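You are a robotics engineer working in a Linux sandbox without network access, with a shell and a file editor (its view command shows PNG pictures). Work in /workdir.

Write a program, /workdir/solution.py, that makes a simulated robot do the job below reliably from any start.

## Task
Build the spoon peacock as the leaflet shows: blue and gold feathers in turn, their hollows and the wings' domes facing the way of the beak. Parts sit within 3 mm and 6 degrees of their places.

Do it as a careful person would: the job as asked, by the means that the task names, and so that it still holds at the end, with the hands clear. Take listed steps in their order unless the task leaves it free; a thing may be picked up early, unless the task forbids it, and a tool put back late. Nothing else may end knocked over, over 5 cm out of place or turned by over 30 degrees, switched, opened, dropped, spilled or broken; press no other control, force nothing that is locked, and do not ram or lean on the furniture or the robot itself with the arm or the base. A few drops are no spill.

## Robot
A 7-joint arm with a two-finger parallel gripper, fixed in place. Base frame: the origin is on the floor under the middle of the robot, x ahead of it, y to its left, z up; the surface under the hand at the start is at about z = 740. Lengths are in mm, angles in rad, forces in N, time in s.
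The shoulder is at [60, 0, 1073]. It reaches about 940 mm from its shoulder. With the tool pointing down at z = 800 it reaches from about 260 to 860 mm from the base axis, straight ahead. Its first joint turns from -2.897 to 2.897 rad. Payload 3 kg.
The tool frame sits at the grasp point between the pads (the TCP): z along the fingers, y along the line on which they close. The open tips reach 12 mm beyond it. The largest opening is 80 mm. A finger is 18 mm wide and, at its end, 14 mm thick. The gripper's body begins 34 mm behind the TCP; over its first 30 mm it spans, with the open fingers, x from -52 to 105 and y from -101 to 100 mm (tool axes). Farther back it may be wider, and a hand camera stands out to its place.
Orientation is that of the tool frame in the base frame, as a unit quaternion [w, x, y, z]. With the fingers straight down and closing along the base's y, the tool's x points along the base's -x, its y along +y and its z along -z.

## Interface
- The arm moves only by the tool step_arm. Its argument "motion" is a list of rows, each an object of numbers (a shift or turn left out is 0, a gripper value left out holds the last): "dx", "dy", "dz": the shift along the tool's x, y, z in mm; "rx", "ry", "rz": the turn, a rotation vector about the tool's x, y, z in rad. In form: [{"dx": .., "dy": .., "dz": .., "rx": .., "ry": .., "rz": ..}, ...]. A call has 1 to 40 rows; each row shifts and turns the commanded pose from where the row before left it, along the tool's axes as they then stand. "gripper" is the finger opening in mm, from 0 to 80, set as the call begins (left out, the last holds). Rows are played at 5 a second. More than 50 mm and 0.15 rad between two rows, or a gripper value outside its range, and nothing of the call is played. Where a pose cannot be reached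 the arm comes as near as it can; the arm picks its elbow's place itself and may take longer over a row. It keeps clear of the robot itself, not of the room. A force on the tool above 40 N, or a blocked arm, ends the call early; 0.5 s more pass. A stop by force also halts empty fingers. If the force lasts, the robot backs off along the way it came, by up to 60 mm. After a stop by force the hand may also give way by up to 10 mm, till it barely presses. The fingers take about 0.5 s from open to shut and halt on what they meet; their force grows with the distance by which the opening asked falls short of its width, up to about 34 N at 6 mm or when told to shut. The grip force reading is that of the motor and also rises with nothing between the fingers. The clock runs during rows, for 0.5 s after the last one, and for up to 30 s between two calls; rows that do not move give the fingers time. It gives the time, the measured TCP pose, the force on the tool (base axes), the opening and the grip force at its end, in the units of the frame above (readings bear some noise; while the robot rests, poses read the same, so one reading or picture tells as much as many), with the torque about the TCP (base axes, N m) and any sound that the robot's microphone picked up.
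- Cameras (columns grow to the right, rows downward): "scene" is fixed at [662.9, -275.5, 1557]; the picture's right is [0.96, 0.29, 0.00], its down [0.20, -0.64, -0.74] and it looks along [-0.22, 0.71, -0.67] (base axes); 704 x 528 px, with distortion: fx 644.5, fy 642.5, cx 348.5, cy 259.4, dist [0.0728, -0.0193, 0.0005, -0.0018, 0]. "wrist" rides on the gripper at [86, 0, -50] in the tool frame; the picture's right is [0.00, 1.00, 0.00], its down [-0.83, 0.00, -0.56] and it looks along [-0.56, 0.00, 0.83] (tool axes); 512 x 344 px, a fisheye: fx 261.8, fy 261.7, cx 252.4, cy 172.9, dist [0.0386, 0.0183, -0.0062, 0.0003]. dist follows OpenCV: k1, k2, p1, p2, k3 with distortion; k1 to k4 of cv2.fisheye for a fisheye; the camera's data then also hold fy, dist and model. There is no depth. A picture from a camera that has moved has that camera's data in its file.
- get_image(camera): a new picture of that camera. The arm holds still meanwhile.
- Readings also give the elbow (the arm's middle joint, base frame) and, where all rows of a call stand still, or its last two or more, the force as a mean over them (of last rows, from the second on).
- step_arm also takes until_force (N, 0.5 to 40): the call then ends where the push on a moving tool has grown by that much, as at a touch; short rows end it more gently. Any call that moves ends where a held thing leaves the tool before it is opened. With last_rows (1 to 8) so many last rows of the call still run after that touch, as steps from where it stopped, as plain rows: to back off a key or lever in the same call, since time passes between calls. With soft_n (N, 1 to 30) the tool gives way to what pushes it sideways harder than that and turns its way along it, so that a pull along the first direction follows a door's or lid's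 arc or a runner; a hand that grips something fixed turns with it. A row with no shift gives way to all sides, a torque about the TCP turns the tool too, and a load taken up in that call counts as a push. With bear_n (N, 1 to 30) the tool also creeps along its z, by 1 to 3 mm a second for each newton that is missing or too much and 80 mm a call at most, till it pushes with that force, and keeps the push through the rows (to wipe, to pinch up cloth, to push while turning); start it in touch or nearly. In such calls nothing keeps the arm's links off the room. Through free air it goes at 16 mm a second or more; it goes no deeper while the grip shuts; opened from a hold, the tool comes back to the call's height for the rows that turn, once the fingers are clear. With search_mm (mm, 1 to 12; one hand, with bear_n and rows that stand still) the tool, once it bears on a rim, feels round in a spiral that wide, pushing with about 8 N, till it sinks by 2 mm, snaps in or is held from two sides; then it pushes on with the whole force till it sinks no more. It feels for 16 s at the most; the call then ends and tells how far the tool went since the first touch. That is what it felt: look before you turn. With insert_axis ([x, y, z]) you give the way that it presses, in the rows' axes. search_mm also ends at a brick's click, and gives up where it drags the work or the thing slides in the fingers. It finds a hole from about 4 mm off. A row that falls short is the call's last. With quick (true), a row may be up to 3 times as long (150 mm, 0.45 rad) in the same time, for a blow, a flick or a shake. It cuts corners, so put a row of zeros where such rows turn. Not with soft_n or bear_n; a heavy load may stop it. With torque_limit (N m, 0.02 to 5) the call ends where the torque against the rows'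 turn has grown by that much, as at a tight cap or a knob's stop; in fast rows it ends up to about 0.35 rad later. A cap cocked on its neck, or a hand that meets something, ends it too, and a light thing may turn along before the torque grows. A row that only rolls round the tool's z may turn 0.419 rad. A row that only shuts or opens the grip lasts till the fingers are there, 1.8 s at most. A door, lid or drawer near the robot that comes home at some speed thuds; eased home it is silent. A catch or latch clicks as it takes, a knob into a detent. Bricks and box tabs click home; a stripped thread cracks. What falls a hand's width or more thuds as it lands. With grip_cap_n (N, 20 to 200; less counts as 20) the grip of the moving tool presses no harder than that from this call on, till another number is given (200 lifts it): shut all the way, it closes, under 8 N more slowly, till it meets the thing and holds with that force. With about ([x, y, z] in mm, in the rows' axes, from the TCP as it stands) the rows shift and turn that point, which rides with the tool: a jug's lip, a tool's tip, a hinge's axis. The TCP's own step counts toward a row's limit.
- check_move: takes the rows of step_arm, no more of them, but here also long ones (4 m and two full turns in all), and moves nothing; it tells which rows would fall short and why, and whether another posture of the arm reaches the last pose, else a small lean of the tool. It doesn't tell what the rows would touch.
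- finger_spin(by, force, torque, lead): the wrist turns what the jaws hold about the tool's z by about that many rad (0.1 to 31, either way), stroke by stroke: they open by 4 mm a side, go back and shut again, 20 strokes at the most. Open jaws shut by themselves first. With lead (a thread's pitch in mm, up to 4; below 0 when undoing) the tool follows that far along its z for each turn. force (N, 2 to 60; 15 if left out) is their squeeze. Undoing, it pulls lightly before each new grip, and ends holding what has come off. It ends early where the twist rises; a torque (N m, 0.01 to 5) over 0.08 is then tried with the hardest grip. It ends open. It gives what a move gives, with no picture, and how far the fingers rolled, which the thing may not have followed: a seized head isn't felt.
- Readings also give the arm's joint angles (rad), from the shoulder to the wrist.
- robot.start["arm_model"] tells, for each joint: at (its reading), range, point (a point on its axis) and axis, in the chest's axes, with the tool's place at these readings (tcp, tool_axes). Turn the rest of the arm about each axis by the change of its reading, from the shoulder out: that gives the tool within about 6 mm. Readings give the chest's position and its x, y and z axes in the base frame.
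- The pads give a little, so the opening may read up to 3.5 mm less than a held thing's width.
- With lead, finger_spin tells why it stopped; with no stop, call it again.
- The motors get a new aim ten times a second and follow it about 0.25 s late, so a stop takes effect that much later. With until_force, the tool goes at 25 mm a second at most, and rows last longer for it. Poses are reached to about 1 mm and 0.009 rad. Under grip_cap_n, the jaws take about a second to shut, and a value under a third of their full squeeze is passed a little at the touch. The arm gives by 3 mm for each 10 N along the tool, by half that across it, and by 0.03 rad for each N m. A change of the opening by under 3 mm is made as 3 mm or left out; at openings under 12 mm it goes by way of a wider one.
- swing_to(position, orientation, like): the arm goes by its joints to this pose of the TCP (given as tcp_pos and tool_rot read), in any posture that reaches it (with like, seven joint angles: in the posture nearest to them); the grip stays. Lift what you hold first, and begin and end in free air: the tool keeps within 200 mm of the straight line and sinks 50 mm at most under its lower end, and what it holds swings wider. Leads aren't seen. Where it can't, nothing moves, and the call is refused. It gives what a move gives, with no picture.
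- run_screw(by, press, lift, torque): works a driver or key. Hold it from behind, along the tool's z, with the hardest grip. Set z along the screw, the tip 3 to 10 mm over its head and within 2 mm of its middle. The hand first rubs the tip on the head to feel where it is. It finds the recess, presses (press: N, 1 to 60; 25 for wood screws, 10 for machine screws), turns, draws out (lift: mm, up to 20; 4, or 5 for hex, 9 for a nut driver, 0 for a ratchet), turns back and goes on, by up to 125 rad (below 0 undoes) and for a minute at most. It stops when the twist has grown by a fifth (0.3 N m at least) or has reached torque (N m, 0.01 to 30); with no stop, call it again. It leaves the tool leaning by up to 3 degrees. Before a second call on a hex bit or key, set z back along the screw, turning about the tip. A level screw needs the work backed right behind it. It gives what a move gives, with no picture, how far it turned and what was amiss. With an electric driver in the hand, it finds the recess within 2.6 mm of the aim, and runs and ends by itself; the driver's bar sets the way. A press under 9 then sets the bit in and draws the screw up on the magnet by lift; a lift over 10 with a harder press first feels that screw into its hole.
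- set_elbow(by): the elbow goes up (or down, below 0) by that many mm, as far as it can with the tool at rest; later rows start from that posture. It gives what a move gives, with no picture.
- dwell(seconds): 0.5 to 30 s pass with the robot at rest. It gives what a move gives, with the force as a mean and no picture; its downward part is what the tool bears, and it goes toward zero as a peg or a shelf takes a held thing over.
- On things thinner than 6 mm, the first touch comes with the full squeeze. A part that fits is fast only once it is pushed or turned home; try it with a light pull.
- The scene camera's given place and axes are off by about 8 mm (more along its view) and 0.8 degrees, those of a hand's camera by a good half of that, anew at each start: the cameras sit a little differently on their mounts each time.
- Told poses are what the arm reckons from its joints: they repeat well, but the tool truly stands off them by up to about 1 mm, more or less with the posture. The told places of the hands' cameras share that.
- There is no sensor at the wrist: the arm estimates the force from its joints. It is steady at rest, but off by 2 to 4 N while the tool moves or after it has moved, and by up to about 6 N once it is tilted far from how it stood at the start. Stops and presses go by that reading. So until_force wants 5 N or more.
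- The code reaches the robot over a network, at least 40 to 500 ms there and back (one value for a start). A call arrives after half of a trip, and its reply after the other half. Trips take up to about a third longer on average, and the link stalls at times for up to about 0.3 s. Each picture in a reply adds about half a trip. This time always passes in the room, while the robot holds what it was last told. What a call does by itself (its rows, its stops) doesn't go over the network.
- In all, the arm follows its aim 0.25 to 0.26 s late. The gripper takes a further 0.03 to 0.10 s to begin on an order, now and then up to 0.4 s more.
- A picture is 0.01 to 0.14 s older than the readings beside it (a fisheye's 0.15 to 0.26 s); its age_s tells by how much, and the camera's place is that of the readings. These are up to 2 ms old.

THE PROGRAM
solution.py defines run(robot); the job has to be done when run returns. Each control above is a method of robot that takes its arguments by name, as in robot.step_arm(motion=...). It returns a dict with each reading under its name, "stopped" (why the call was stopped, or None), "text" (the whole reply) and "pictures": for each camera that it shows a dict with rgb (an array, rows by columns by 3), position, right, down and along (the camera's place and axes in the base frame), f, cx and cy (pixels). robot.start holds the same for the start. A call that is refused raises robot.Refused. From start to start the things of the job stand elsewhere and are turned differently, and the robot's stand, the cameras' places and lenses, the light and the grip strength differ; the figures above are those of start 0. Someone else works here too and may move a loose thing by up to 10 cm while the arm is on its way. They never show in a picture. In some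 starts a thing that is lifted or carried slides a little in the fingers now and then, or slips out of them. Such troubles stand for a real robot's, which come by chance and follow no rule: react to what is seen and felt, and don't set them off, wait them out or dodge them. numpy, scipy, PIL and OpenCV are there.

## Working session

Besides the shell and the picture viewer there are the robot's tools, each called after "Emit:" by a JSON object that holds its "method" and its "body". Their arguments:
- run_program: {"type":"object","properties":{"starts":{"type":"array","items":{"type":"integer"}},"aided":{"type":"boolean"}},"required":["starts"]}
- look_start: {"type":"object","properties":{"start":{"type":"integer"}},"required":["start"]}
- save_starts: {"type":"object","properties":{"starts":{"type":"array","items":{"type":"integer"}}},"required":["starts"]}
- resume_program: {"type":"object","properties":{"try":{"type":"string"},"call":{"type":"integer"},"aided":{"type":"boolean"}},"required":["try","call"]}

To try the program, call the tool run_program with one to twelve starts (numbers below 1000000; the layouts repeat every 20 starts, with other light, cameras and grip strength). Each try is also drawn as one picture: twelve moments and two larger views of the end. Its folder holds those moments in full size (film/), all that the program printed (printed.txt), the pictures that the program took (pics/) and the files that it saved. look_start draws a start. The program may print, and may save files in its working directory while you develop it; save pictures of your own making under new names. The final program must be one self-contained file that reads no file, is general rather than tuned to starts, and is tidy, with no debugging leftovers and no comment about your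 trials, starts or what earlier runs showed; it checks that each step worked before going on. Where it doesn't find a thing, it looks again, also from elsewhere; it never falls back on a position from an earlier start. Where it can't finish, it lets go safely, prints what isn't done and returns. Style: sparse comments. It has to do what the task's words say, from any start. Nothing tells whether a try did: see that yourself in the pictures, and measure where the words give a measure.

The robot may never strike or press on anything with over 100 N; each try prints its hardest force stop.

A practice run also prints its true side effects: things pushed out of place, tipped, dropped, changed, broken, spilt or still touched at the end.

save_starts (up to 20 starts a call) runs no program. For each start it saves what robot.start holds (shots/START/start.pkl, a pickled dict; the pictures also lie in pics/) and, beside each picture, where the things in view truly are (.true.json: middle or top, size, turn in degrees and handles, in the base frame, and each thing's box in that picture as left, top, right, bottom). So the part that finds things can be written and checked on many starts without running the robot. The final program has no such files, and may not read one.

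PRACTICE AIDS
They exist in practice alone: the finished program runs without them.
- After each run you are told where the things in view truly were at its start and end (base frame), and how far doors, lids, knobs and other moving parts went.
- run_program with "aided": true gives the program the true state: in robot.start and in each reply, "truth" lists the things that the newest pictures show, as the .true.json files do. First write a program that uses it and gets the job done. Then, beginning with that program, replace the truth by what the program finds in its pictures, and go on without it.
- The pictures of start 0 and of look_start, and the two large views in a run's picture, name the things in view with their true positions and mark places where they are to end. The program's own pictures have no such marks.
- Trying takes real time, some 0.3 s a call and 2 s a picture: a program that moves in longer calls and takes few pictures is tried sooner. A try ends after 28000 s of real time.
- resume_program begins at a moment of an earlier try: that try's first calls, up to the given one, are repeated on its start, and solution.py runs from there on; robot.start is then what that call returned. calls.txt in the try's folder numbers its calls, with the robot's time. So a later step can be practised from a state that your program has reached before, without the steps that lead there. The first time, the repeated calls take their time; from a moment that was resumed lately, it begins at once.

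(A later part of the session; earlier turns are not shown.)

```bash
cd /workdir; cat src/d_eye.py src/e_survey.py src/f_parts.py
```

```text
# ---------------------------------------------------------------- eye

DIRECTIONS = 8


def edge_kernels():
    v, u = np.mgrid[-4:5, -4:5]
    for angle in np.arange(DIRECTIONS) * np.pi / DIRECTIONS:
        across, along = u * np.cos(angle) + v * np.sin(angle), v * np.cos(angle) - u * np.sin(angle)
        kernel = across * np.exp(-across ** 2 / 1.3 - along ** 2 / 6)
        yield (kernel / (kernel * across).sum()).astype(np.float32)


def sample(image, pixels, method=cv2.INTER_LINEAR):
    grid = pixels.reshape(len(pixels), -1, 2).astype(np.float32)
    return cv2.remap(image, grid, None, method).reshape(pixels.shape[:-1] + image.shape[2:])


class Picture:
    """A picture of the wrist camera, with the tool's pose and opening at the time."""

    def __init__(self, data, tool, opening):
        self.lens, self.tool, self.opening = data, tool, opening
        self.rgb = data["rgb"].astype(np.float32)
        self.size = np.array(self.rgb.shape[1::-1])
        smooth = cv2.GaussianBlur(self.rgb, (0, 0), 0.6)
        self.gradient = cv2.Sobel(smooth, -1, 1, 0) / 8, cv2.Sobel(smooth, -1, 0, 1) / 8
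        power = np.array([cv2.transform(cv2.filter2D(self.rgb, -1, k) ** 2, np.ones((1, 3))) for k in edge_kernels()])
        self.noise = np.sqrt(np.quantile(power[:, ::4, ::4], 0.35))
        crosswise = np.roll(power, DIRECTIONS // 2, 0)
        peak = np.array([cv2.dilate(layer, np.ones((3, 3))) for layer in power])
        self.edgeness = power / (peak + crosswise + (3 * self.noise + 1) ** 2)

    def project(self, points):
        """Pixels of points in the camera's frame."""
        lens, radius = self.lens, np.hypot(points[..., 0], points[..., 1]) + 1e-9
        theta = np.minimum(np.arctan2(radius, points[..., 2]), 1.5)
        scale = theta * np.polyval(np.r_[lens["dist"][::-1], 1], theta ** 2) / radius
        return points[..., :2] * scale[..., None] * (lens["f"], lens["fy"]) + (lens["cx"], lens["cy"])

    def inside(self, pixels):
        return ((pixels > 5) & (pixels < self.size - 6)).all(-1)

    def snap(self, pixels, normals, reach):
        """Offset along each normal to the nearest strong edge, and how far to trust it."""
        offsets = np.arange(-reach - 0.5, reach + 0.6, 0.5)
        tangents = normals[:, ::-1] * (1, -1)
        grid = (pixels[:, None, None] + offsets[:, None, None] * normals[:, None, None]
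                + np.array([-1.2, 0, 1.2])[:, None] * tangents[:, None, None])
        slope = sum(sample(g, grid, cv2.INTER_CUBIC).mean(2) * n[:, None, None] for g, n in zip(self.gradient, normals.T))
        slope = np.linalg.norm(slope, axis=2)
        a, b, c = slope[:, :-2], slope[:, 1:-1], slope[:, 2:]
        merit = ((b >= a) & (b > c)) * np.sqrt(b) * np.exp(-(offsets[1:-1] / reach) ** 2)
        best = np.arange(len(pixels)), merit.argmax(1)
        a, b, c = a[best], b[best], c[best]
        offset = offsets[1:-1][best[1]] + np.clip(0.25 * (a - c) / np.minimum(a - 2 * b + c, -1e-6), -0.5, 0.5)
        return offset, (merit[best] > 0) * b ** 4 / (b ** 4 + (3 * self.noise + 1) ** 4)


class Sighting:
    """The edge points of a thing that should show in a picture."""

    def __init__(self, eye, picture, thing, spacing=2.0):
        self.picture, self.thing = picture, thing
        pose, shape = eye.seen_pose(picture, thing), thing.shape
        shown = shape.outline(inv(pose)[:3, 3])
        points = apply(pose, shape.points[shown])
        pixels = picture.project(points)
        along = picture.project(points + 0.1 * shape.tangents[shown] @ pose[:3, :3].T) - pixels
        length = 10 * np.linalg.norm(along, axis=1) * shape.lengths[shown] * picture.inside(pixels)
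        count = np.diff(np.cumsum(length) // spacing, prepend=0)
        keep = np.flatnonzero(count)
        keep = keep[~eye.hidden(picture, points[keep], thing)]
        self.local, self.weights = shape.points[shown[keep]], np.minimum(count[keep], 2)
        self.normals = unit(along[keep, ::-1] * (1, -1))
        self.direction = (np.arctan2(*self.normals.T[::-1]) / np.pi * DIRECTIONS).round().astype(int) % DIRECTIONS
        self.move(pose)

    def move(self, pose):
        self.points = apply(pose, self.local)
        self.pixels = self.picture.project(self.points)

    def jacobian(self, pivot):
        """Pixel motion for each unit of a twist in the pivot frame."""
        axes = pivot[:3, :3].T
        swing = np.radians(1) * np.cross(axes, (self.points - pivot[:3, 3])[:, None])
        motion = np.concatenate([np.broadcast_to(axes, swing.shape), swing], 1)
        return (self.picture.project(self.points[:, None] + 0.01 * motion) - self.pixels[:, None]) / 0.01

    def support(self, pixels):
        u, v = np.moveaxis(np.clip(pixels + 0.5, 0, self.picture.size - 1).astype(int), -1, 0)
        return self.picture.edgeness[self.direction, v, u] @ self.weights


class Eye:
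    """Fits the poses of things to the edges in pictures."""

    def __init__(self, robot, arm, room):
        self.robot, self.arm, self.room = robot, arm, room
        data = robot.start["pictures"]["wrist"]
        axes = Rotation.from_matrix(np.c_[data["right"], data["down"], data["along"]]).as_matrix()
        self.mount = inv(arm.pose) @ frame(axes, data["position"])
        self.doubt = 1.0
        self.finger = Shape([box(12, y, z) for y, z in
                             (((0.5, 18), (-9, 15)), ((3, 24), (-17, -8)), ((8, 31), (-36, -15)))], 3, 50)

    def look(self):
        return Picture(self.robot.get_image(camera="wrist")["pictures"]["wrist"], self.arm.pose, self.arm.opening)

    def seen_pose(self, picture, thing):
        """Pose of a thing in the frame of the camera when it took the picture."""
        return inv((self.arm.pose if thing.rides(self.arm) else picture.tool) @ self.mount) @ thing.pose

    def screens(self, picture, things):
        fingers = [(self.finger, inv(self.mount) @ rz(a) @ shift(y=picture.opening / 2)) for a in (0, 180)]
        return fingers + [(t.shape, self.seen_pose(picture, t)) for t in things]

    def hidden(self, picture, points, but=None):
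        hidden = np.zeros(len(points), bool)
        for shape, pose in self.screens(picture, [t for t in self.room.things if t is not but]):
            hidden |= shape.hides(apply(inv(pose), points), inv(pose)[:3, 3])
        return hidden

    def cover(self, picture, things):
        """Mask of the pixels that the things and the fingers take up."""
        mask = np.zeros(picture.rgb.shape[:2], np.uint8)
        for shape, pose in self.screens(picture, things):
            points = apply(pose, shape.points)
            for index in range(len(shape.faces)):
                ahead = points[(shape.owner == index) & (points[:, 2] > 0)]
                if len(ahead):
                    cv2.fillConvexPoly(mask, cv2.convexHull(picture.project(ahead).round().astype(np.int32)), 1)
        return cv2.dilate(mask, np.ones((5, 5)))

    def score(self, pictures, things):
        """The share of the expected edges that the pictures show."""
        sightings = [Sighting(self, p, t) for p in pictures for t in things]
        return sum(s.support(s.pixels) for s in sightings) / (sum(s.weights.sum() for s in sightings) + 10)

    def search(self, pictures, thing, slack, pivot=EYE):
        """Tries many poses within the slack (a twist's spread about the pivot) and takes the best."""
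        sightings = [Sighting(self, p, thing, 3.0) for p in pictures]
        total = sum(s.weights.sum() for s in sightings) + 10
        jacobians = [s.jacobian(self.seen_pose(s.picture, thing) @ pivot) * np.array(slack)[:, None] for s in sightings]
        random, elite = np.random.default_rng(0), np.zeros((1, 6))
        for count, spread in ((2500, 1.0), (1200, 0.4), (800, 0.2), (500, 0.1), (400, 0.04)):
            tries = elite[random.integers(len(elite), size=count)] + spread * random.normal(size=(count, 6))
            tries = np.vstack([elite, tries * np.sign(slack)])
            merit = sum(s.support(s.pixels + np.tensordot(tries, j, (1, 1))) for s, j in zip(sightings, jacobians))
            elite = tries[np.argsort(0.006 * (tries ** 2).sum(1) - merit / total)[:count // 60]]
        thing.local = thing.local @ pivot @ twist(elite[0] * slack) @ inv(pivot)

    def fit(self, pictures, slacks, search=True, mount_slack=0.0, reach=2.5):
        """Fits things, each within its (slack, pivot); with mount_slack also the camera's mount."""
        things = list(slacks)
        before = [t.local @ slacks[t][1] for t in things] + [self.mount] + [p.tool @ self.mount for p in pictures]
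        if search:
            for thing in things:
                self.search(pictures, thing, *slacks[thing])
        spread = np.concatenate([slacks[t][0] for t in things] + [np.repeat([4, 0.5], 3) * mount_slack]
                                + [np.repeat([0.15, 0.06], 3)] * len(pictures))
        stiffness = 1 / np.maximum(spread, 1e-4) ** 2
        wobble = np.zeros((len(pictures), 6))
        for reach in np.geomspace(reach, 1.5, 4 if reach < 3 else 7):
            now = [t.local @ slacks[t][1] for t in things] + [self.mount]
            drift = np.concatenate([untwist(inv(a) @ b) for a, b in zip(before, now)] + list(wobble))
            rows, offsets, trusts = [np.zeros((0, len(spread)))], [[]], [[]]
            for (k, picture), thing in itertools.product(enumerate(pictures), things):
                s = Sighting(self, picture, thing)
                if not len(s.pixels):
                    continue
                fixed = not thing.rides(self.arm)
                s.move(twist(-wobble[k] * fixed) @ self.seen_pose(picture, thing))
                columns = np.zeros((len(s.pixels), len(before), 6, 2))
                for i, other in enumerate(things):
                    if thing.rides(other):
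                        columns[:, i] = s.jacobian(self.seen_pose(picture, other) @ slacks[other][1])
                columns[:, len(things)] = -s.jacobian(EYE)
                columns[:, len(things) + 1 + k] = columns[:, len(things)] * fixed
                offset, trust = picture.snap(s.pixels, s.normals, reach)
                rows.append((columns * s.normals[:, None, None]).sum(3).reshape(len(offset), -1))
                offsets.append(offset)
                trusts.append(trust * s.weights)
            rows, offsets, trusts = map(np.concatenate, (rows, offsets, trusts))
            step = np.zeros(len(spread))
            for _ in range(4):
                weighted = rows.T * trusts / (1 + ((offsets - rows @ step) / (0.5 * reach)) ** 2) ** 2
                step = np.linalg.solve(weighted @ rows + np.diag(stiffness), weighted @ offsets - stiffness * drift)
            step = step.reshape(-1, 6)
            for thing, x in zip(things, step):
                thing.local = thing.local @ slacks[thing][1] @ twist(x) @ inv(slacks[thing][1])
            self.mount = self.mount @ twist(step[len(things)])
            wobble += step[len(things) + 1:]
        return [self.score(pictures, [t]) for t in things]


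# ---------------------------------------------------------------- finding things on the table

def level(reach, angle, sag=0.0):
    """Slack of a thing that stands on the table."""
    return (reach, reach, sag, sag / 5, sag / 5, angle), EYE


class Finder:
    """Lays pictures onto a level plane and matches templates there."""

    def __init__(self, eye, centre):
        self.eye, self.centre = eye, np.array(centre[:2])

    def plane(self, pictures, height, cell, feature):
        """A feature of the log colours over the plane, as the mean of the pictures that show each place."""
        steps = np.arange(-720, 721, cell)
        x, y = np.meshgrid(self.centre[0] + steps, self.centre[1] + steps)
        grid = np.dstack([x, y, np.full(x.shape, self.eye.room.table + height)])
        middle = np.linalg.norm(grid[..., :2] - self.centre, axis=2) < 300
        total, weight = np.zeros(x.shape), np.zeros(x.shape)
        for picture in pictures:
            points = apply(inv(picture.tool @ self.eye.mount), grid)
            pixels = picture.project(points)
            colours = np.log(sample(cv2.GaussianBlur(picture.rgb, (0, 0), cell / 4), pixels) + 8)
            free = sample(self.eye.cover(picture, self.eye.room.things), pixels, cv2.INTER_NEAREST) == 0
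            free &= picture.inside(pixels)
            if (free & middle).any():
                share = free / (points ** 2).sum(2) ** 2
                total += share * feature(colours, colours[free & middle])
                weight += share
        return grid, (total / np.maximum(weight, 1e-20)).astype(np.float32)

    @staticmethod
    def match(grid, feature, templates, count):
        """The best places for the templates: merit, place and which template."""
        best, which = np.full(feature.shape, -np.inf), np.zeros(feature.shape, int)
        for index, template in enumerate(templates):
            answer = cv2.filter2D(feature, -1, template.astype(np.float32))
            which[answer > best], best = index, np.maximum(best, answer)
        for _ in range(count):
            at = np.unravel_index(best.argmax(), best.shape)
            yield best[at], grid[at], which[at]
            best[np.linalg.norm(grid - grid[at], axis=2) < 50] = -np.inf

    def flat(self, grid, feature, inside, around, yaws, count):
        ring = around & ~inside
        template, middle = inside / inside.sum() - 0.6 * ring / ring.sum(), (len(inside) - 1) / 2
        turned = (cv2.warpAffine(template, cv2.getRotationMatrix2D((middle, middle), -yaw, 1), template.shape)
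                  for yaw in yaws)
        return [(merit, shift(*place[:2], self.eye.room.table) @ rz(yaws[index]))
                for merit, place, index in self.match(grid, feature, turned, count)]

    def boards(self, pictures, thing):
        """Likely poses of a wooden board, by its warm colour."""
        def warmth(colours, usual):
            return np.clip((colours @ (1, 0, -1) - np.quantile(usual @ (1, 0, -1), 0.3)) / 0.3 - 0.6, 0, 1)

        width, depth, height = thing.shape.corners[:8].max(0)
        x, y = np.abs(np.meshgrid(*[np.arange(-190, 191, 5)] * 2))
        found = self.flat(*self.plane(pictures, height, 5, warmth), (x < width) & (y < depth),
                          (x < width + 30) & (y < depth + 30), np.arange(0, 180, 3.0), 2)
        turns = (0, 90, 180, 270) if width - depth < 10 else (0, 180)
        return [(merit, pose @ rz(angle)) for merit, pose in found for angle in turns]

    def sheet(self, pictures):
        """The likeliest pose of the leaflet: white on its face, and not white beside it."""
        x, y = np.reshape(np.meshgrid((-245, -195, -100, 0, 100, 195, 245), (-25, 12, 70, 150, 280)), (2, -1))
        probes = np.c_[x, np.where(y > 0, y / 2, y), np.maximum(y, 0) * 0.866]
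        signs = np.where((abs(x) < 210) & (y > 0), 1, -1)
        maps = []
        for picture in pictures:
            light = cv2.morphologyEx(cv2.blur(picture.rgb.min(2), (3, 3)), cv2.MORPH_CLOSE, np.ones((9, 9)))
            white = np.clip(4 * np.log((light + 1) / (1.6 * np.quantile(light, 0.4) + 1)), -1, 1).astype(np.float32)
            maps.append(cv2.GaussianBlur(white * (self.eye.cover(picture, self.eye.room.things) == 0), (0, 0), 2))
        random, elite = np.random.default_rng(0), np.array([[*1.3 * self.centre, bearing(self.centre) - 90]])
        for count, spread in ((12000, 200), (3000, 50), (1500, 20), (1000, 8), (1000, 3)):
            tries = elite[random.integers(len(elite), size=count)] + random.normal(size=(count, 3)) * (spread, spread, spread / 8)
            turns = Rotation.from_euler("z", tries[:, 2:], degrees=True).as_matrix()
            points = probes @ turns.transpose(0, 2, 1) + (tries * (1, 1, 0) + (0, 0, self.eye.room.table))[:, None]
            merit = sum(sample(white, p.project(apply(inv(p.tool @ self.eye.mount), points))) @ signs
                        for p, white in zip(pictures, maps))
            elite = tries[np.argsort(-merit)[:count // 100]]
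        return [(1, shift(x, y, self.eye.room.table) @ rz(yaw)) for x, y, yaw in elite[:3]]

    @staticmethod
    def odd(colours):
        return colours - cv2.medianBlur((colours * 45).astype(np.uint8), 17) / 45

    def specks(self, pictures):
        """Places of small golden spots on the table."""
        def gold(colours, _):
            return np.clip(self.odd(colours) @ (0.7, 0.3, -1), 0, 0.5)

        radius = np.hypot(*np.mgrid[-12:13, -12:13])
        template = (radius < 2.5) / (radius < 2.5).sum() - 3 * (radius > 5) / (radius > 5).sum()
        found = list(self.match(*self.plane(pictures, 4, 2.5, gold), [template], 4))
        return [place for merit, place, _ in found if merit > 0.4 * found[0][0]]

    def strays(self, pictures, thing, rests, places, reach, height=0, cell=2.5):
        """Likely poses of a small thing that lies near one of the places in one of its resting poses."""
        def oddness(colours, _):
            odd = self.odd(colours)
            return np.clip(np.hypot(odd.mean(2) / 0.3, (odd[..., 0] - odd[..., 2]) / 0.25), 0, 1)

        poses, templates = [], []
        for rest, yaw in itertools.product(rests, np.arange(0, 360, 7.5)):
            pose = rz(yaw) @ rest
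            points = apply(pose, thing.shape.points)
            middle = (points.min(0) + points.max(0)) / 2 * (1, 1, 0)
            mask = np.zeros((81, 81), np.uint8)
            for index in range(len(thing.shape.faces)):
                corners = ((points - middle)[thing.shape.owner == index, :2] / cell + 40) * 8
                cv2.fillConvexPoly(mask, cv2.convexHull(corners.astype(np.int32)), 255, cv2.LINE_AA, 3)
            core = cv2.GaussianBlur(mask / 255, (0, 0), 0.7) ** 2
            halo = cv2.GaussianBlur(mask / 255, (0, 0), 6) * (cv2.dilate(mask, np.ones((5, 5))) == 0)
            poses.append(shift(*-middle) @ pose)
            templates.append(core / core.sum() - 2 * halo / halo.sum())
        grid, feature = self.plane(pictures, height + 4, cell, oddness)
        feature *= cKDTree(np.array(places)[:, :2]).query(grid[..., :2])[0] < reach
        return [(merit, shift(*place - (0, 0, 4)) @ poses[index])
                for merit, place, index in self.match(grid, feature, templates, 6)]


# ---------------------------------------------------------------- the kit

LYING = shift(z=4) @ ry(87.5) @ rz(-4.6)  # the neck on its side


class Place:
    """Where a part goes in along its -z: how deep, with what push, and how far it is left to drop."""

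    def __init__(self, owner, local, depth, push=0, drop=0):
        self.owner, self.local, self.depth, self.push, self.drop = owner, local, depth, push, drop

    @property
    def pose(self):
        return self.local if self.owner is None else self.owner.pose @ self.local


class Grip:
    """The tool's pose on a part, the part's width there and the opening to come with."""

    def __init__(self, pose, width, opening, cost=0.0, true=True):
        self.pose, self.width, self.opening, self.cost, self.true = pose, width, opening, cost, true


def make_grips(kind):
    def fanned(point, yaws, leans, width, opening, liked=0):
        return [Grip(hand(point, yaw, lean), width, opening, abs(lean - liked) / 40) for yaw in yaws for lean in leans]

    return {
        "plinth": fanned((0, -16, 68), (90, -90), (0,), 30, 50),
        "fan": fanned((0, 0, 38), (0, 180), (0, -15, 15, -30, -45, -58), 7.6, 24),
        "feather": fanned((0, 2.5, 116), (0, 180), (0, -15, 15, -30), 6.5, 24),
        "tube": fanned((0, 0, 33), (-90, -70, -110, -50, -130), (20, 10, 30), 11.4, 24, 20),
        "body": fanned((0, -21.9, 66), (-90,), (15, 25, 5), 12.5, 26, 15),
        "wing": fanned((0, -1, 60), (-90,), (30, 40), 34.6, 41, 30) + fanned((0, -1, 62.5), (-90,), (22,), 34, 41, 30)
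        + fanned((0, -3.7, 60), (0, 180), (0,), 8.5, 24),
        "neck": fanned((0, -4, 100), (-90,), (30, 20, 40), 12.5, 26, 30)
        + fanned((0, -4, 100), (-90, 90), (0,), 12.5, 26, 30)
        + [Grip(hand((-9.5, -4, 100), 180, lean), 6.8, 20, abs(lean - 42) / 40) for lean in (42, 50, 58)]
        + [Grip(inv(LYING) @ hand((x, y, 13.8 + abs(lean) / 9), yaw, lean), width, 16, cost + abs(lean) / 40, False)
           for x, y, width, cost in ((95, -4, 6.8, 0), (57, 4.2, 2, 0.2), (11, 0, 2.4, 0.4))
           for yaw in (0, 180) for lean in (0, -25)],
        "crest": fanned((0, 0, 31), (0, 180), (0, -15, 15), 2.4, 16),
    }[kind]


class Part(Thing):
    def __init__(self, name, shapes, home, seat):
        self.kind = name.split()[-1]
        super().__init__(name, shapes[self.kind], *((home.owner, home.local) if home else ()))
        self.place, self.seat, self.grips = home, seat, make_grips(self.kind)
        self.tip = np.array([0, 0, self.shape.corners[:, 2].min()])

    def play(self, rise=0.3):
        """Slack of the part in a holder."""
        return (0.3, 0.3, rise, 1.5, 1.5, 1.5), shift(*self.tip) @ shift(z=8)


def make_parts(shapes, block, rack, plinth):
    """The parts in the leaflet's order."""
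    def part(name, home, seat):
        parts.append(Part(name, shapes, home, seat))
        return parts[-1]

    parts = []
    fan = part("fan", Place(block, shift(45, 70, 50), 28), Place(plinth, shift(0, 38, 68), 28, 30))
    for colour, y, slots in (("gold", -40.4, zip((-50, 0, 50), (-36, 0, 36))),
                             ("blue", 39.6, zip((-75, -25, 25, 75), (-54, -18, 18, 54)))):
        for x, angle in slots:
            part(f"{colour} feather", Place(rack, shift(x, y, 4) @ rx(-3.15), 16),
                 Place(fan, ry(angle) @ shift(z=34), 20, 10))
    for x, side in ((20, -1), (70, 1)):
        part("tube", Place(block, shift(x, 5, 20), 30), Place(plinth, shift(12 * side, -16, 28), 52, drop=36))
    body = part("body", Place(block, shift(-65, 50, 20), 20), Place(plinth, shift(0, -16, 62), 18, 10))
    for x, side in ((-20, 1), (-75, -1)):
        part("wing", Place(block, shift(x, -70, 4) @ rx(2.5), 16),
             Place(body, shift(28.3 * side, 12.1, 62.5) @ ry(45 * side) @ shift(z=-17), 17, 10))
    neck = part("neck", None, Place(body, shift(0, -21.9, 53), 17, 10))
    part("crest", Place(block, shift(30, -70, 4) @ rx(1.5), 16), Place(neck, shift(0, -4, 87), 15, 10))
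    return parts
```

```bash
cd /workdir; cat src/g_job.py src/h_job.py
```

```text
# ---------------------------------------------------------------- the job

TABLE = 740.0


class Job:
    def __init__(self, robot):
        shapes = make_shapes()
        self.room = Room(TABLE)
        self.arm = Arm(robot, self.room)
        self.eye = Eye(robot, self.arm, self.room)
        self.block, self.rack, self.plinth, self.leaflet = (
            Thing(name, shapes[name]) for name in ("block", "rack", "plinth", "leaflet"))
        self.parts = make_parts(shapes, self.block, self.rack, self.plinth)
        self.neck = self.parts[-2]
        self.why = []
        slots = [(self.block, 80, -70)] + [(p.place.owner, *p.local[:2, 3].round()) for p in self.parts
                                          if p.kind in ("feather", "wing", "crest")]
        self.slots = [Place(owner, shift(x, y, 4) @ rz(angle), 16) for owner, x, y in slots for angle in (0, 180)]
        camera = robot.start["pictures"]["scene"]
        ahead = camera["position"] + camera["along"] * (TABLE - camera["position"][2]) / camera["along"][2]
        self.finder = Finder(self.eye, 620 * unit(ahead[:2]))

    def group(self, thing):
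        return [thing] + [p for p in self.parts if p is not thing and p.rides(thing)]

    def slack(self, thing, scale=1.0):
        if thing is self.leaflet:
            return np.multiply((8, 3, 1, 0.5, 0.2, 1.2), scale), EYE
        if thing.parent is self.arm:
            return np.multiply((1, 0.6, 1, 1.2, 2, 1.2), scale), inv(thing.local)
        if isinstance(thing, Part) and thing.place:
            spread, pivot = thing.play()
            return np.multiply(spread, scale), pivot
        if isinstance(thing, Part):
            middle = apply(thing.pose, thing.shape.corners.mean(0))
            return np.multiply((1.5, 1.5, 0, 0, 0, 1.5), scale), inv(thing.pose) @ shift(*middle)
        return level(2 * scale, scale, 0.3)

    # ------------------------------------------------------------ looking

    def usable(self, poses, gap=25):
        """Which of the poses the arm reaches with room to spare."""
        poses = np.array(poses)
        q, room = self.arm.chain.postures(poses)
        joints = self.arm.chain.forward(q)[2]
        cloud = self.room.cloud(self.arm.carried())
        return (room > 0.15) & (self.room.clearance(poses, self.arm.opening, cloud, joints, self.arm.load()) > gap)

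    def view(self, point, distance, yaw, lean):
        """The tool's pose for a look at the point; at yaw 0 the camera is on the robot's side."""
        tool = hand((0, 0, 0), bearing(point) + 180 + yaw, lean)
        camera = tool @ self.eye.mount
        return shift(*(point - camera[:3, 3] - distance * camera[:3, 2])) @ tool

    def look_at(self, point, distance, angles, gap=25):
        pictures = []
        for yaw, lean in angles:
            poses = [self.view(point, distance + more, yaw * share, lean + back)
                     for share in (1, 0.5) for more in (0, 40, 80, 140) for back in (0, 15, 30)]
            for pose in itertools.compress(poses, self.usable(poses, gap)):
                self.arm.travel(pose)
                pictures.append(self.eye.look())
                break
        return pictures

    def sweep(self, rings):
        arm, pictures = self.arm, []
        arm.go(raised(arm.aim, max(0, TABLE + 400 - arm.aim[2, 3])))
        way = np.sign(bearing(self.finder.centre) - bearing(arm.aim[:2, 3])) or 1
        for reach, lean, angles in rings:
            for angle in angles:
                arm.travel(rz(bearing(self.finder.centre) + way * angle) @ hand((reach, 0, TABLE + 400), 180, lean))
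                pictures.append(self.eye.look())
            way = -way
        return pictures

    def choose(self, pictures, thing, candidates, scale=3):
        """Takes the candidate pose whose edges show best."""
        group, results = self.group(thing), []
        self.room.things += group
        for merit, thing.pose in candidates:
            if merit > 0.7 * candidates[0][0]:
                self.eye.fit(pictures, {thing: self.slack(thing, scale)})
                results.append((merit + np.mean([self.eye.score(pictures, [t]) for t in group]), thing.pose))
        thing.pose = max(results, key=lambda result: result[0])[1]

    def survey(self):
        pictures = self.sweep([(520, -24, (-45, -15, 15, 45)), (700, -10, (-32, 0, 32))])
        self.room.things[:] = self.arm.carried()
        boards = [self.block, self.rack, self.plinth]
        for k, board in enumerate(boards):
            self.choose(pictures, board, self.finder.boards(pictures, board))
            self.eye.fit(pictures, {b: self.slack(b, 3) for b in boards[:k + 1]}, False, self.eye.doubt, 5)
        self.choose(pictures, self.leaflet, self.finder.sheet(pictures), 2)
        return pictures

    def calibrate(self):
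        """Finds how the camera sits on the hand, from close looks at the block and the plinth."""
        pictures, slacks = [], {}
        for board in (self.block, self.plinth):
            pictures += self.look_at(apply(board.pose, (0, 0, 45)), 215, ((-60, 0), (0, -30), (80, 0), (0, 10)))
            slacks[board] = self.slack(board, 2)
        self.eye.fit(pictures, slacks, False, 1.0, 10)
        slacks.update({p: self.slack(p) for p in self.parts if p.parent is self.block})
        self.eye.fit(pictures, slacks, False, 1.0)
        self.eye.doubt = 0.0
        return pictures

    def refit(self, pictures, things, scale=1.0, least=0.33):
        """Fits things that should be where they were last seen."""
        scores = self.eye.fit(pictures, {t: self.slack(t, scale) for t in things})
        if scores[0] < least:
            raise Moved(f"the {things[0].name} is not where it was")

    def find_neck(self, pictures):
        neck, things = self.neck, self.room.things
        specks = self.finder.specks(pictures)
        for _, neck.pose in self.finder.strays(pictures, neck, [LYING], specks, 110):
            if np.linalg.norm(np.subtract(specks, apply(neck.pose, (0, -20, 80))), axis=1).min() > 25:
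                continue
            close = self.look_at(apply(neck.pose, (0, 0, 60)), 170, ((0, -30), (45, -10)))
            if self.eye.fit(close, {neck: self.slack(neck, 3)})[0] > 0.4:
                things.append(neck)
                return
        raise Trouble("the neck was not found")

    # ------------------------------------------------------------ planning

    def rate(self, thing, pose, lift, grips):
        """How well each grip suits the thing at this pose, from which it leaves by lift; 0 if not at all."""
        goals = np.array([[pose @ g.pose, pose @ g.pose @ shift(z=-45), shift(*lift) @ pose @ g.pose] for g in grips])
        cloud = self.room.cloud(self.group(thing))
        cloud = cloud[np.linalg.norm(cloud - pose[:3, 3], axis=1) < 480]
        merits = np.zeros(len(grips))
        gaps = [self.room.clearance(poses, g.opening, cloud).min() for poses, g in zip(goals, grips)]
        clear = np.flatnonzero(np.array(gaps) > 0.3)
        if len(clear):
            q, room = self.arm.chain.postures(goals[clear].reshape(-1, 4, 4))
            joints = self.arm.chain.forward(q)[2]
            for k, spare, points in zip(clear, room.reshape(-1, 3).min(1), joints[::3]):
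                if spare > 0.08 and self.room.clearance(goals[k, :1], grips[k].opening, cloud, points[None])[0] > 0.3:
                    merits[k] = min(spare / 0.5, 1) * (0.5 + min(gaps[k] / 16, 0.5)) / (1 + 0.5 * grips[k].cost)
        return merits

    def rate_at(self, part, place=None):
        pose = part.pose if place is None else place.pose @ shift(z=place.drop)
        place = place or part.place
        if place and place.depth:
            return self.rate(part, pose, pose[:3, 2] * (place.depth + 10), part.grips) * [g.true for g in part.grips]
        return self.rate(part, pose, (0, 0, 25), part.grips)

    def free_spots(self, skip, reach):
        """Points among the things on the table that have nothing within reach."""
        corners = [apply(t.pose, t.shape.corners) for t in (self.block, self.rack, self.plinth)]
        corners.append(apply(self.leaflet.pose, [(-210, 0, 0), (210, 0, 0)]))
        planes = ConvexHull(np.vstack(corners)[:, :2]).equations
        spots = np.mgrid[-400:401:20, -500:501:20].reshape(2, -1).T + self.plinth.pose[:2, 3]
        gaps = cKDTree(self.room.cloud(skip)[:, :2]).query(spots)[0]
        return spots[((spots @ planes[:, :2].T + planes[:, 2]).max(1) < -20) & (gaps > reach)]

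    def plan(self, part):
        """The grip and the next place for a part: its seat, else a slot or a board from which it gets there."""
        here, onward = self.rate_at(part), self.rate_at(part, part.seat)
        options = [(here * onward, part.seat)]
        for places in (self.free_slots, self.layovers):
            if max(merits.max() for merits, _ in options) < 0.08:
                stages = [(self.rate_at(part, place), place) for place in places(part)]
                stages = [(merits * 0.7 * np.sqrt((merits * onward).max()), place) for merits, place in stages]
                onward = np.max([merits for merits, _ in stages] + [0 * here], axis=0)
                options += [(here * merits, place) for merits, place in stages]
        merits, place = max(options, key=lambda option: option[0].max())
        if not merits.any():
            raise Trouble(f"no grip suits the {part.name}")
        return part.grips[merits.argmax()], place

    def free_slots(self, part):
        taken = [p.pose[:3, 3] for p in self.parts if p is not part]
        return [slot for slot in self.slots if part.kind in ("feather", "wing", "neck", "crest")
                and np.linalg.norm(taken - slot.pose[:3, 3], axis=1).min() > 15]

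    def layovers(self, part):
        """Places on top of the boards where the part could lie as it does now."""
        points = apply(part.pose, part.shape.corners)
        lying = shift(*-points.mean(0)[:2], -points[:, 2].min()) @ part.pose
        return [Place(board, shift(z=20) @ rz(angle) @ lying, 0)
                for board in (self.rack, self.block) for angle in range(0, 360, 30)]

    def foresee(self, part):
        """Ratings of the part's grips where it waits and at its seat, once the parts before it are in."""
        states = [(p, p.parent, p.local) for p in self.parts[:self.parts.index(part)]]
        for earlier, _, _ in states:
            earlier.parent, earlier.local = earlier.seat.owner, earlier.seat.local
        ratings = self.rate_at(part), self.rate_at(part, part.seat)
        for earlier, parent, local in states:
            earlier.parent, earlier.local = parent, local
        return ratings

    def suits(self, part, least):
        here, there = self.foresee(part)
        return there.max() > least and (here.max() > least / 3 or part is self.neck and self.rate_at(part).any())

    def plinth_way(self, goal):
        """A grip and poses that take the plinth to the goal, just above the table."""
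        plinth, start = self.plinth, self.plinth.pose
        cloud = self.room.cloud([plinth])
        cloud = cloud[(cloud[:, 2] < TABLE + 45) & (np.linalg.norm(cloud - start[:3, 3], axis=1) < 450)]
        ends = shift(*(goal - start)[:3, 3]) @ start, shift(*(start - goal)[:3, 3]) @ goal
        for via in (goal,) + ends:
            way = [start] + line(start, via, 8, 4) + line(via, goal, 8, 4)
            gaps = [np.linalg.norm(np.maximum(np.abs(apply(inv(pose), cloud)[:, :2]) - (70, 55), 0), axis=1).min()
                    for pose in way]
            if min(gaps) < min(6, gaps[0] - 0.3) or gaps[-1] < 10:
                continue
            for grip in make_grips("plinth"):
                poses = np.array(way[::3] + [goal]) @ grip.pose
                if (self.arm.chain.postures(poses)[1].min() > 0.15
                        and self.room.clearance(poses, grip.opening, self.room.cloud([plinth])).min() > 5):
                    return grip, way

    # ------------------------------------------------------------ handling

    def take(self, thing, grip):
        """Looks from above, looks again from close, and closes the fingers on the thing."""
        arm = self.arm
        chain = [thing]
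        while chain[0].parent is not None:
            chain.insert(0, chain[0].parent)
        top = max(apply(t.pose, t.shape.corners)[:, 2].max() for t in self.group(chain[0]))
        near = thing.pose @ grip.pose @ shift(z=-30)
        if abs(arm.opening - grip.opening) > 2.5:
            arm.grip(grip.opening)
        arm.travel(raised(near, max(15, top + 35 - near[2, 3])))
        pictures = [self.eye.look()]
        self.refit(pictures, chain)
        for back in (30, 8):
            if not arm.go(thing.pose @ grip.pose @ shift(z=-back), step=15, until_force=10):
                raise Moved(f"the hand met something over the {thing.name}")
            if back > 10:
                pictures.append(self.eye.look())
                self.refit(pictures, chain)
        goal = thing.pose @ grip.pose
        arm.settle(goal @ shift(z=-8), tolerance=0.5)
        arm.go(arm.aim @ shift(z=8), step=4, until_force=8)
        arm.settle(goal, tolerance=0.4)
        arm.seize(thing, grip.width)

    def plinth_plan(self):
        """A grip and a way to where the plinth faces the robot with room for the hand; None if it is there."""
        plinth, start = self.plinth, self.plinth.pose
        options = [(0.0, start)] if unit(start[:2, 1]) @ unit(start[:2, 3]) > 0.8 else []
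        for spot, angle in itertools.product([start[:2, 3], *self.free_spots([plinth], 66)], (-8, 8, -24, 24)):
            reach = np.linalg.norm(spot)
            cost = np.linalg.norm(spot - start[:2, 3]) + abs(angle + 3) + 2 * max(0, abs(reach - 620) - 70)
            options.append((cost, shift(*spot, start[2, 3]) @ rz(bearing(spot) - 90 + angle)))
        options = [goal for _, goal in sorted(options, key=lambda option: option[0])[:160]]
        checks = self.parts[::-1]
        for least, goal in itertools.product((0.3, 0.12), options):
            way = None if goal is start else self.plinth_way(goal)
            if way or goal is start:
                plinth.pose = goal
                hindrance = next((part for part in checks if not self.suits(part, least)), None)
                plinth.pose = start
                if hindrance is None:
                    return way
                checks.sort(key=lambda part: part is not hindrance)
                self.why.append(self.parts.index(hindrance))
        raise Trouble("no room for the peacock")

    def parking(self, part):
        """A grip, and a place on the table where the part can still be reached when its turn comes."""
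        start, here, best = part.pose, self.rate_at(part), (0, None, None)
        middle = apply(start, part.shape.corners.mean(0))[:2]
        spots = self.free_spots([part], 62)
        away = np.linalg.norm(spots - self.plinth.pose[:2, 3], axis=1).clip(0, 240)
        for spot in spots[np.argsort(np.abs(np.linalg.norm(spots, axis=1) - 560) / 3 - away)[:40:4]]:
            for angle in range(0, 360, 45):
                part.pose = shift(*spot) @ rz(angle) @ shift(*-middle) @ start
                merits = here * self.rate_at(part) * self.foresee(part)[0].max()
                if merits.max() > best[0]:
                    best = merits.max(), part.grips[merits.argmax()], Place(None, part.pose, 0)
            if best[0] > 0.1:
                break
        part.pose = start
        if not best[0]:
            raise Trouble(f"no place to lay the {part.name} aside")
        return best[1:]

    def set_plinth(self):
        arm, plan = self.arm, self.plinth_plan()
        if plan:
            grip, way = plan
            self.take(self.plinth, grip)
            poses = [raised(pose, 7) @ grip.pose for pose in way]
            arm.go(poses[0], step=3)
            arm.play(poses[::2] + poses[-1:] * 2)
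            arm.go(raised(arm.aim, -7), step=2)
            arm.release(grip.opening, None)
            self.plinth.pose = way[-1]
            arm.go(raised(arm.aim, 50))

    def study(self, thing):
        """Measures a standing thing and what it stands on, from two sides."""
        chain = [thing]
        while chain[0].parent is not None:
            chain.insert(0, chain[0].parent)
        middle = apply(thing.pose, (thing.shape.corners.min(0) + thing.shape.corners.max(0)) / 2)
        pictures = self.look_at(middle, 185, ((-40, 0), (40, 10)))
        self.refit(pictures, chain, 1.5)
        return pictures

    def inspect(self, part):
        """Measures how the part sits in the fingers, with the white leaflet behind it."""
        arm, sheet = self.arm, self.leaflet.pose
        tip = apply(part.local, part.tip)
        options = []
        for x, height, lean, distance in itertools.product((-130, -60, 0, 60, 130), (70, 120), (0, 15, 30), (60, 110, 170)):
            tool = sheet @ hand((0, 0, 0), -90, lean)
            sight = tool[:3, :3] @ unit(tip - self.eye.mount[:3, 3])
            spot = apply(sheet, (x, height / np.tan(np.radians(60)), height))
            tool = shift(*(spot - distance * sight - apply(tool, tip))) @ tool
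            options.append((distance + abs(x) / 3 + np.linalg.norm(tool[:3, 3] - self.plinth.pose[:3, 3]) / 4, tool))
        poses = [tool for _, tool in sorted(options, key=lambda option: option[0])]
        pose = next(itertools.compress(poses, self.usable(poses, 22)), None)
        if pose is None:
            raise Trouble("no place before the leaflet is in reach")
        arm.travel(pose)
        pictures = [self.eye.look()]
        arm.go(shift(*(sheet[:3, :3] @ (9, -4, 14))) @ arm.aim)
        pictures.append(self.eye.look())
        self.eye.fit(pictures, {part: self.slack(part, 1.5)})
        return pictures

    def insert(self, part, place):
        """Brings the part over its place by eye, and pushes it in by feel."""
        arm, axis = self.arm, place.pose[:3, 2]
        chain = [place.owner]
        while chain[0].parent is not None:
            chain.insert(0, chain[0].parent)

        def over(height):
            return place.pose @ shift(z=place.depth + height) @ inv(part.local)

        def height():
            return apply(inv(place.pose) @ part.pose, (0, 0, 0))[2]

        arm.travel(over(28))
        pictures = [self.eye.look()]
        self.refit(pictures, chain)
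        arm.go(over(9), step=10, until_force=8)
        pictures.append(self.eye.look())
        self.eye.fit(pictures, {**{t: self.slack(t, 0.6) for t in chain}, part: self.slack(part, 0.3)}, False)
        arm.go(over(2.5), step=4)
        arm.settle(over(2.5), apply(part.local, part.tip))
        stop = place.drop or -6
        arm.go(shift(*axis * (stop - height())) @ arm.aim, step=2.5, until_force=6)
        if height() > place.depth - 2.5:
            arm.go(shift(*axis * 12) @ arm.aim, step=6)
            return False
        self.push(part, place, height)
        return True

    def push(self, part, place, height):
        if place.push:
            self.arm.go(shift(*place.pose[:3, 2] * -40) @ self.arm.aim, step=1.5, until_force=place.push - 6)

    def move(self, part, grip, place):
        arm = self.arm
        self.take(part, grip)
        lift = part.pose[:3, 2] * (part.place.depth + 10) if part.place else (0, 0, 25)
        arm.go(shift(*lift) @ arm.aim, step=6)
        part.place = None
        if not place.depth:
            goal = place.pose @ inv(part.local)
            arm.travel(raised(goal, 25))
            arm.go(raised(goal, 0.5), step=5, until_force=6)
        else:
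            for _ in range(4):
                self.inspect(part)
                if self.insert(part, place):
                    break
            else:
                raise Trouble(f"the {part.name} does not go in")
            part.place = place
        arm.release(grip.opening, place.owner)
        part.local = place.local
        arm.go(arm.aim @ shift(z=-45), step=15)
        self.study(part)

    def order_feathers(self):
        """Of each colour, those nearest to the plinth go first, before the tail grows over them."""
        for run in (slice(1, 4), slice(4, 8)):
            self.parts[run] = sorted(self.parts[run], key=lambda p: np.linalg.norm((p.pose - self.plinth.pose)[:2, 3]))

    def build(self):
        pictures = self.survey()
        self.calibrate()
        self.find_neck(pictures)
        self.order_feathers()
        self.set_plinth()
        self.study(self.plinth)
        if self.foresee(self.neck)[0].max() < 0.15:
            self.move(self.neck, *self.parking(self.neck))
        for part in self.parts:
            while part.place is not part.seat:
                self.move(part, *self.plan(part))
```

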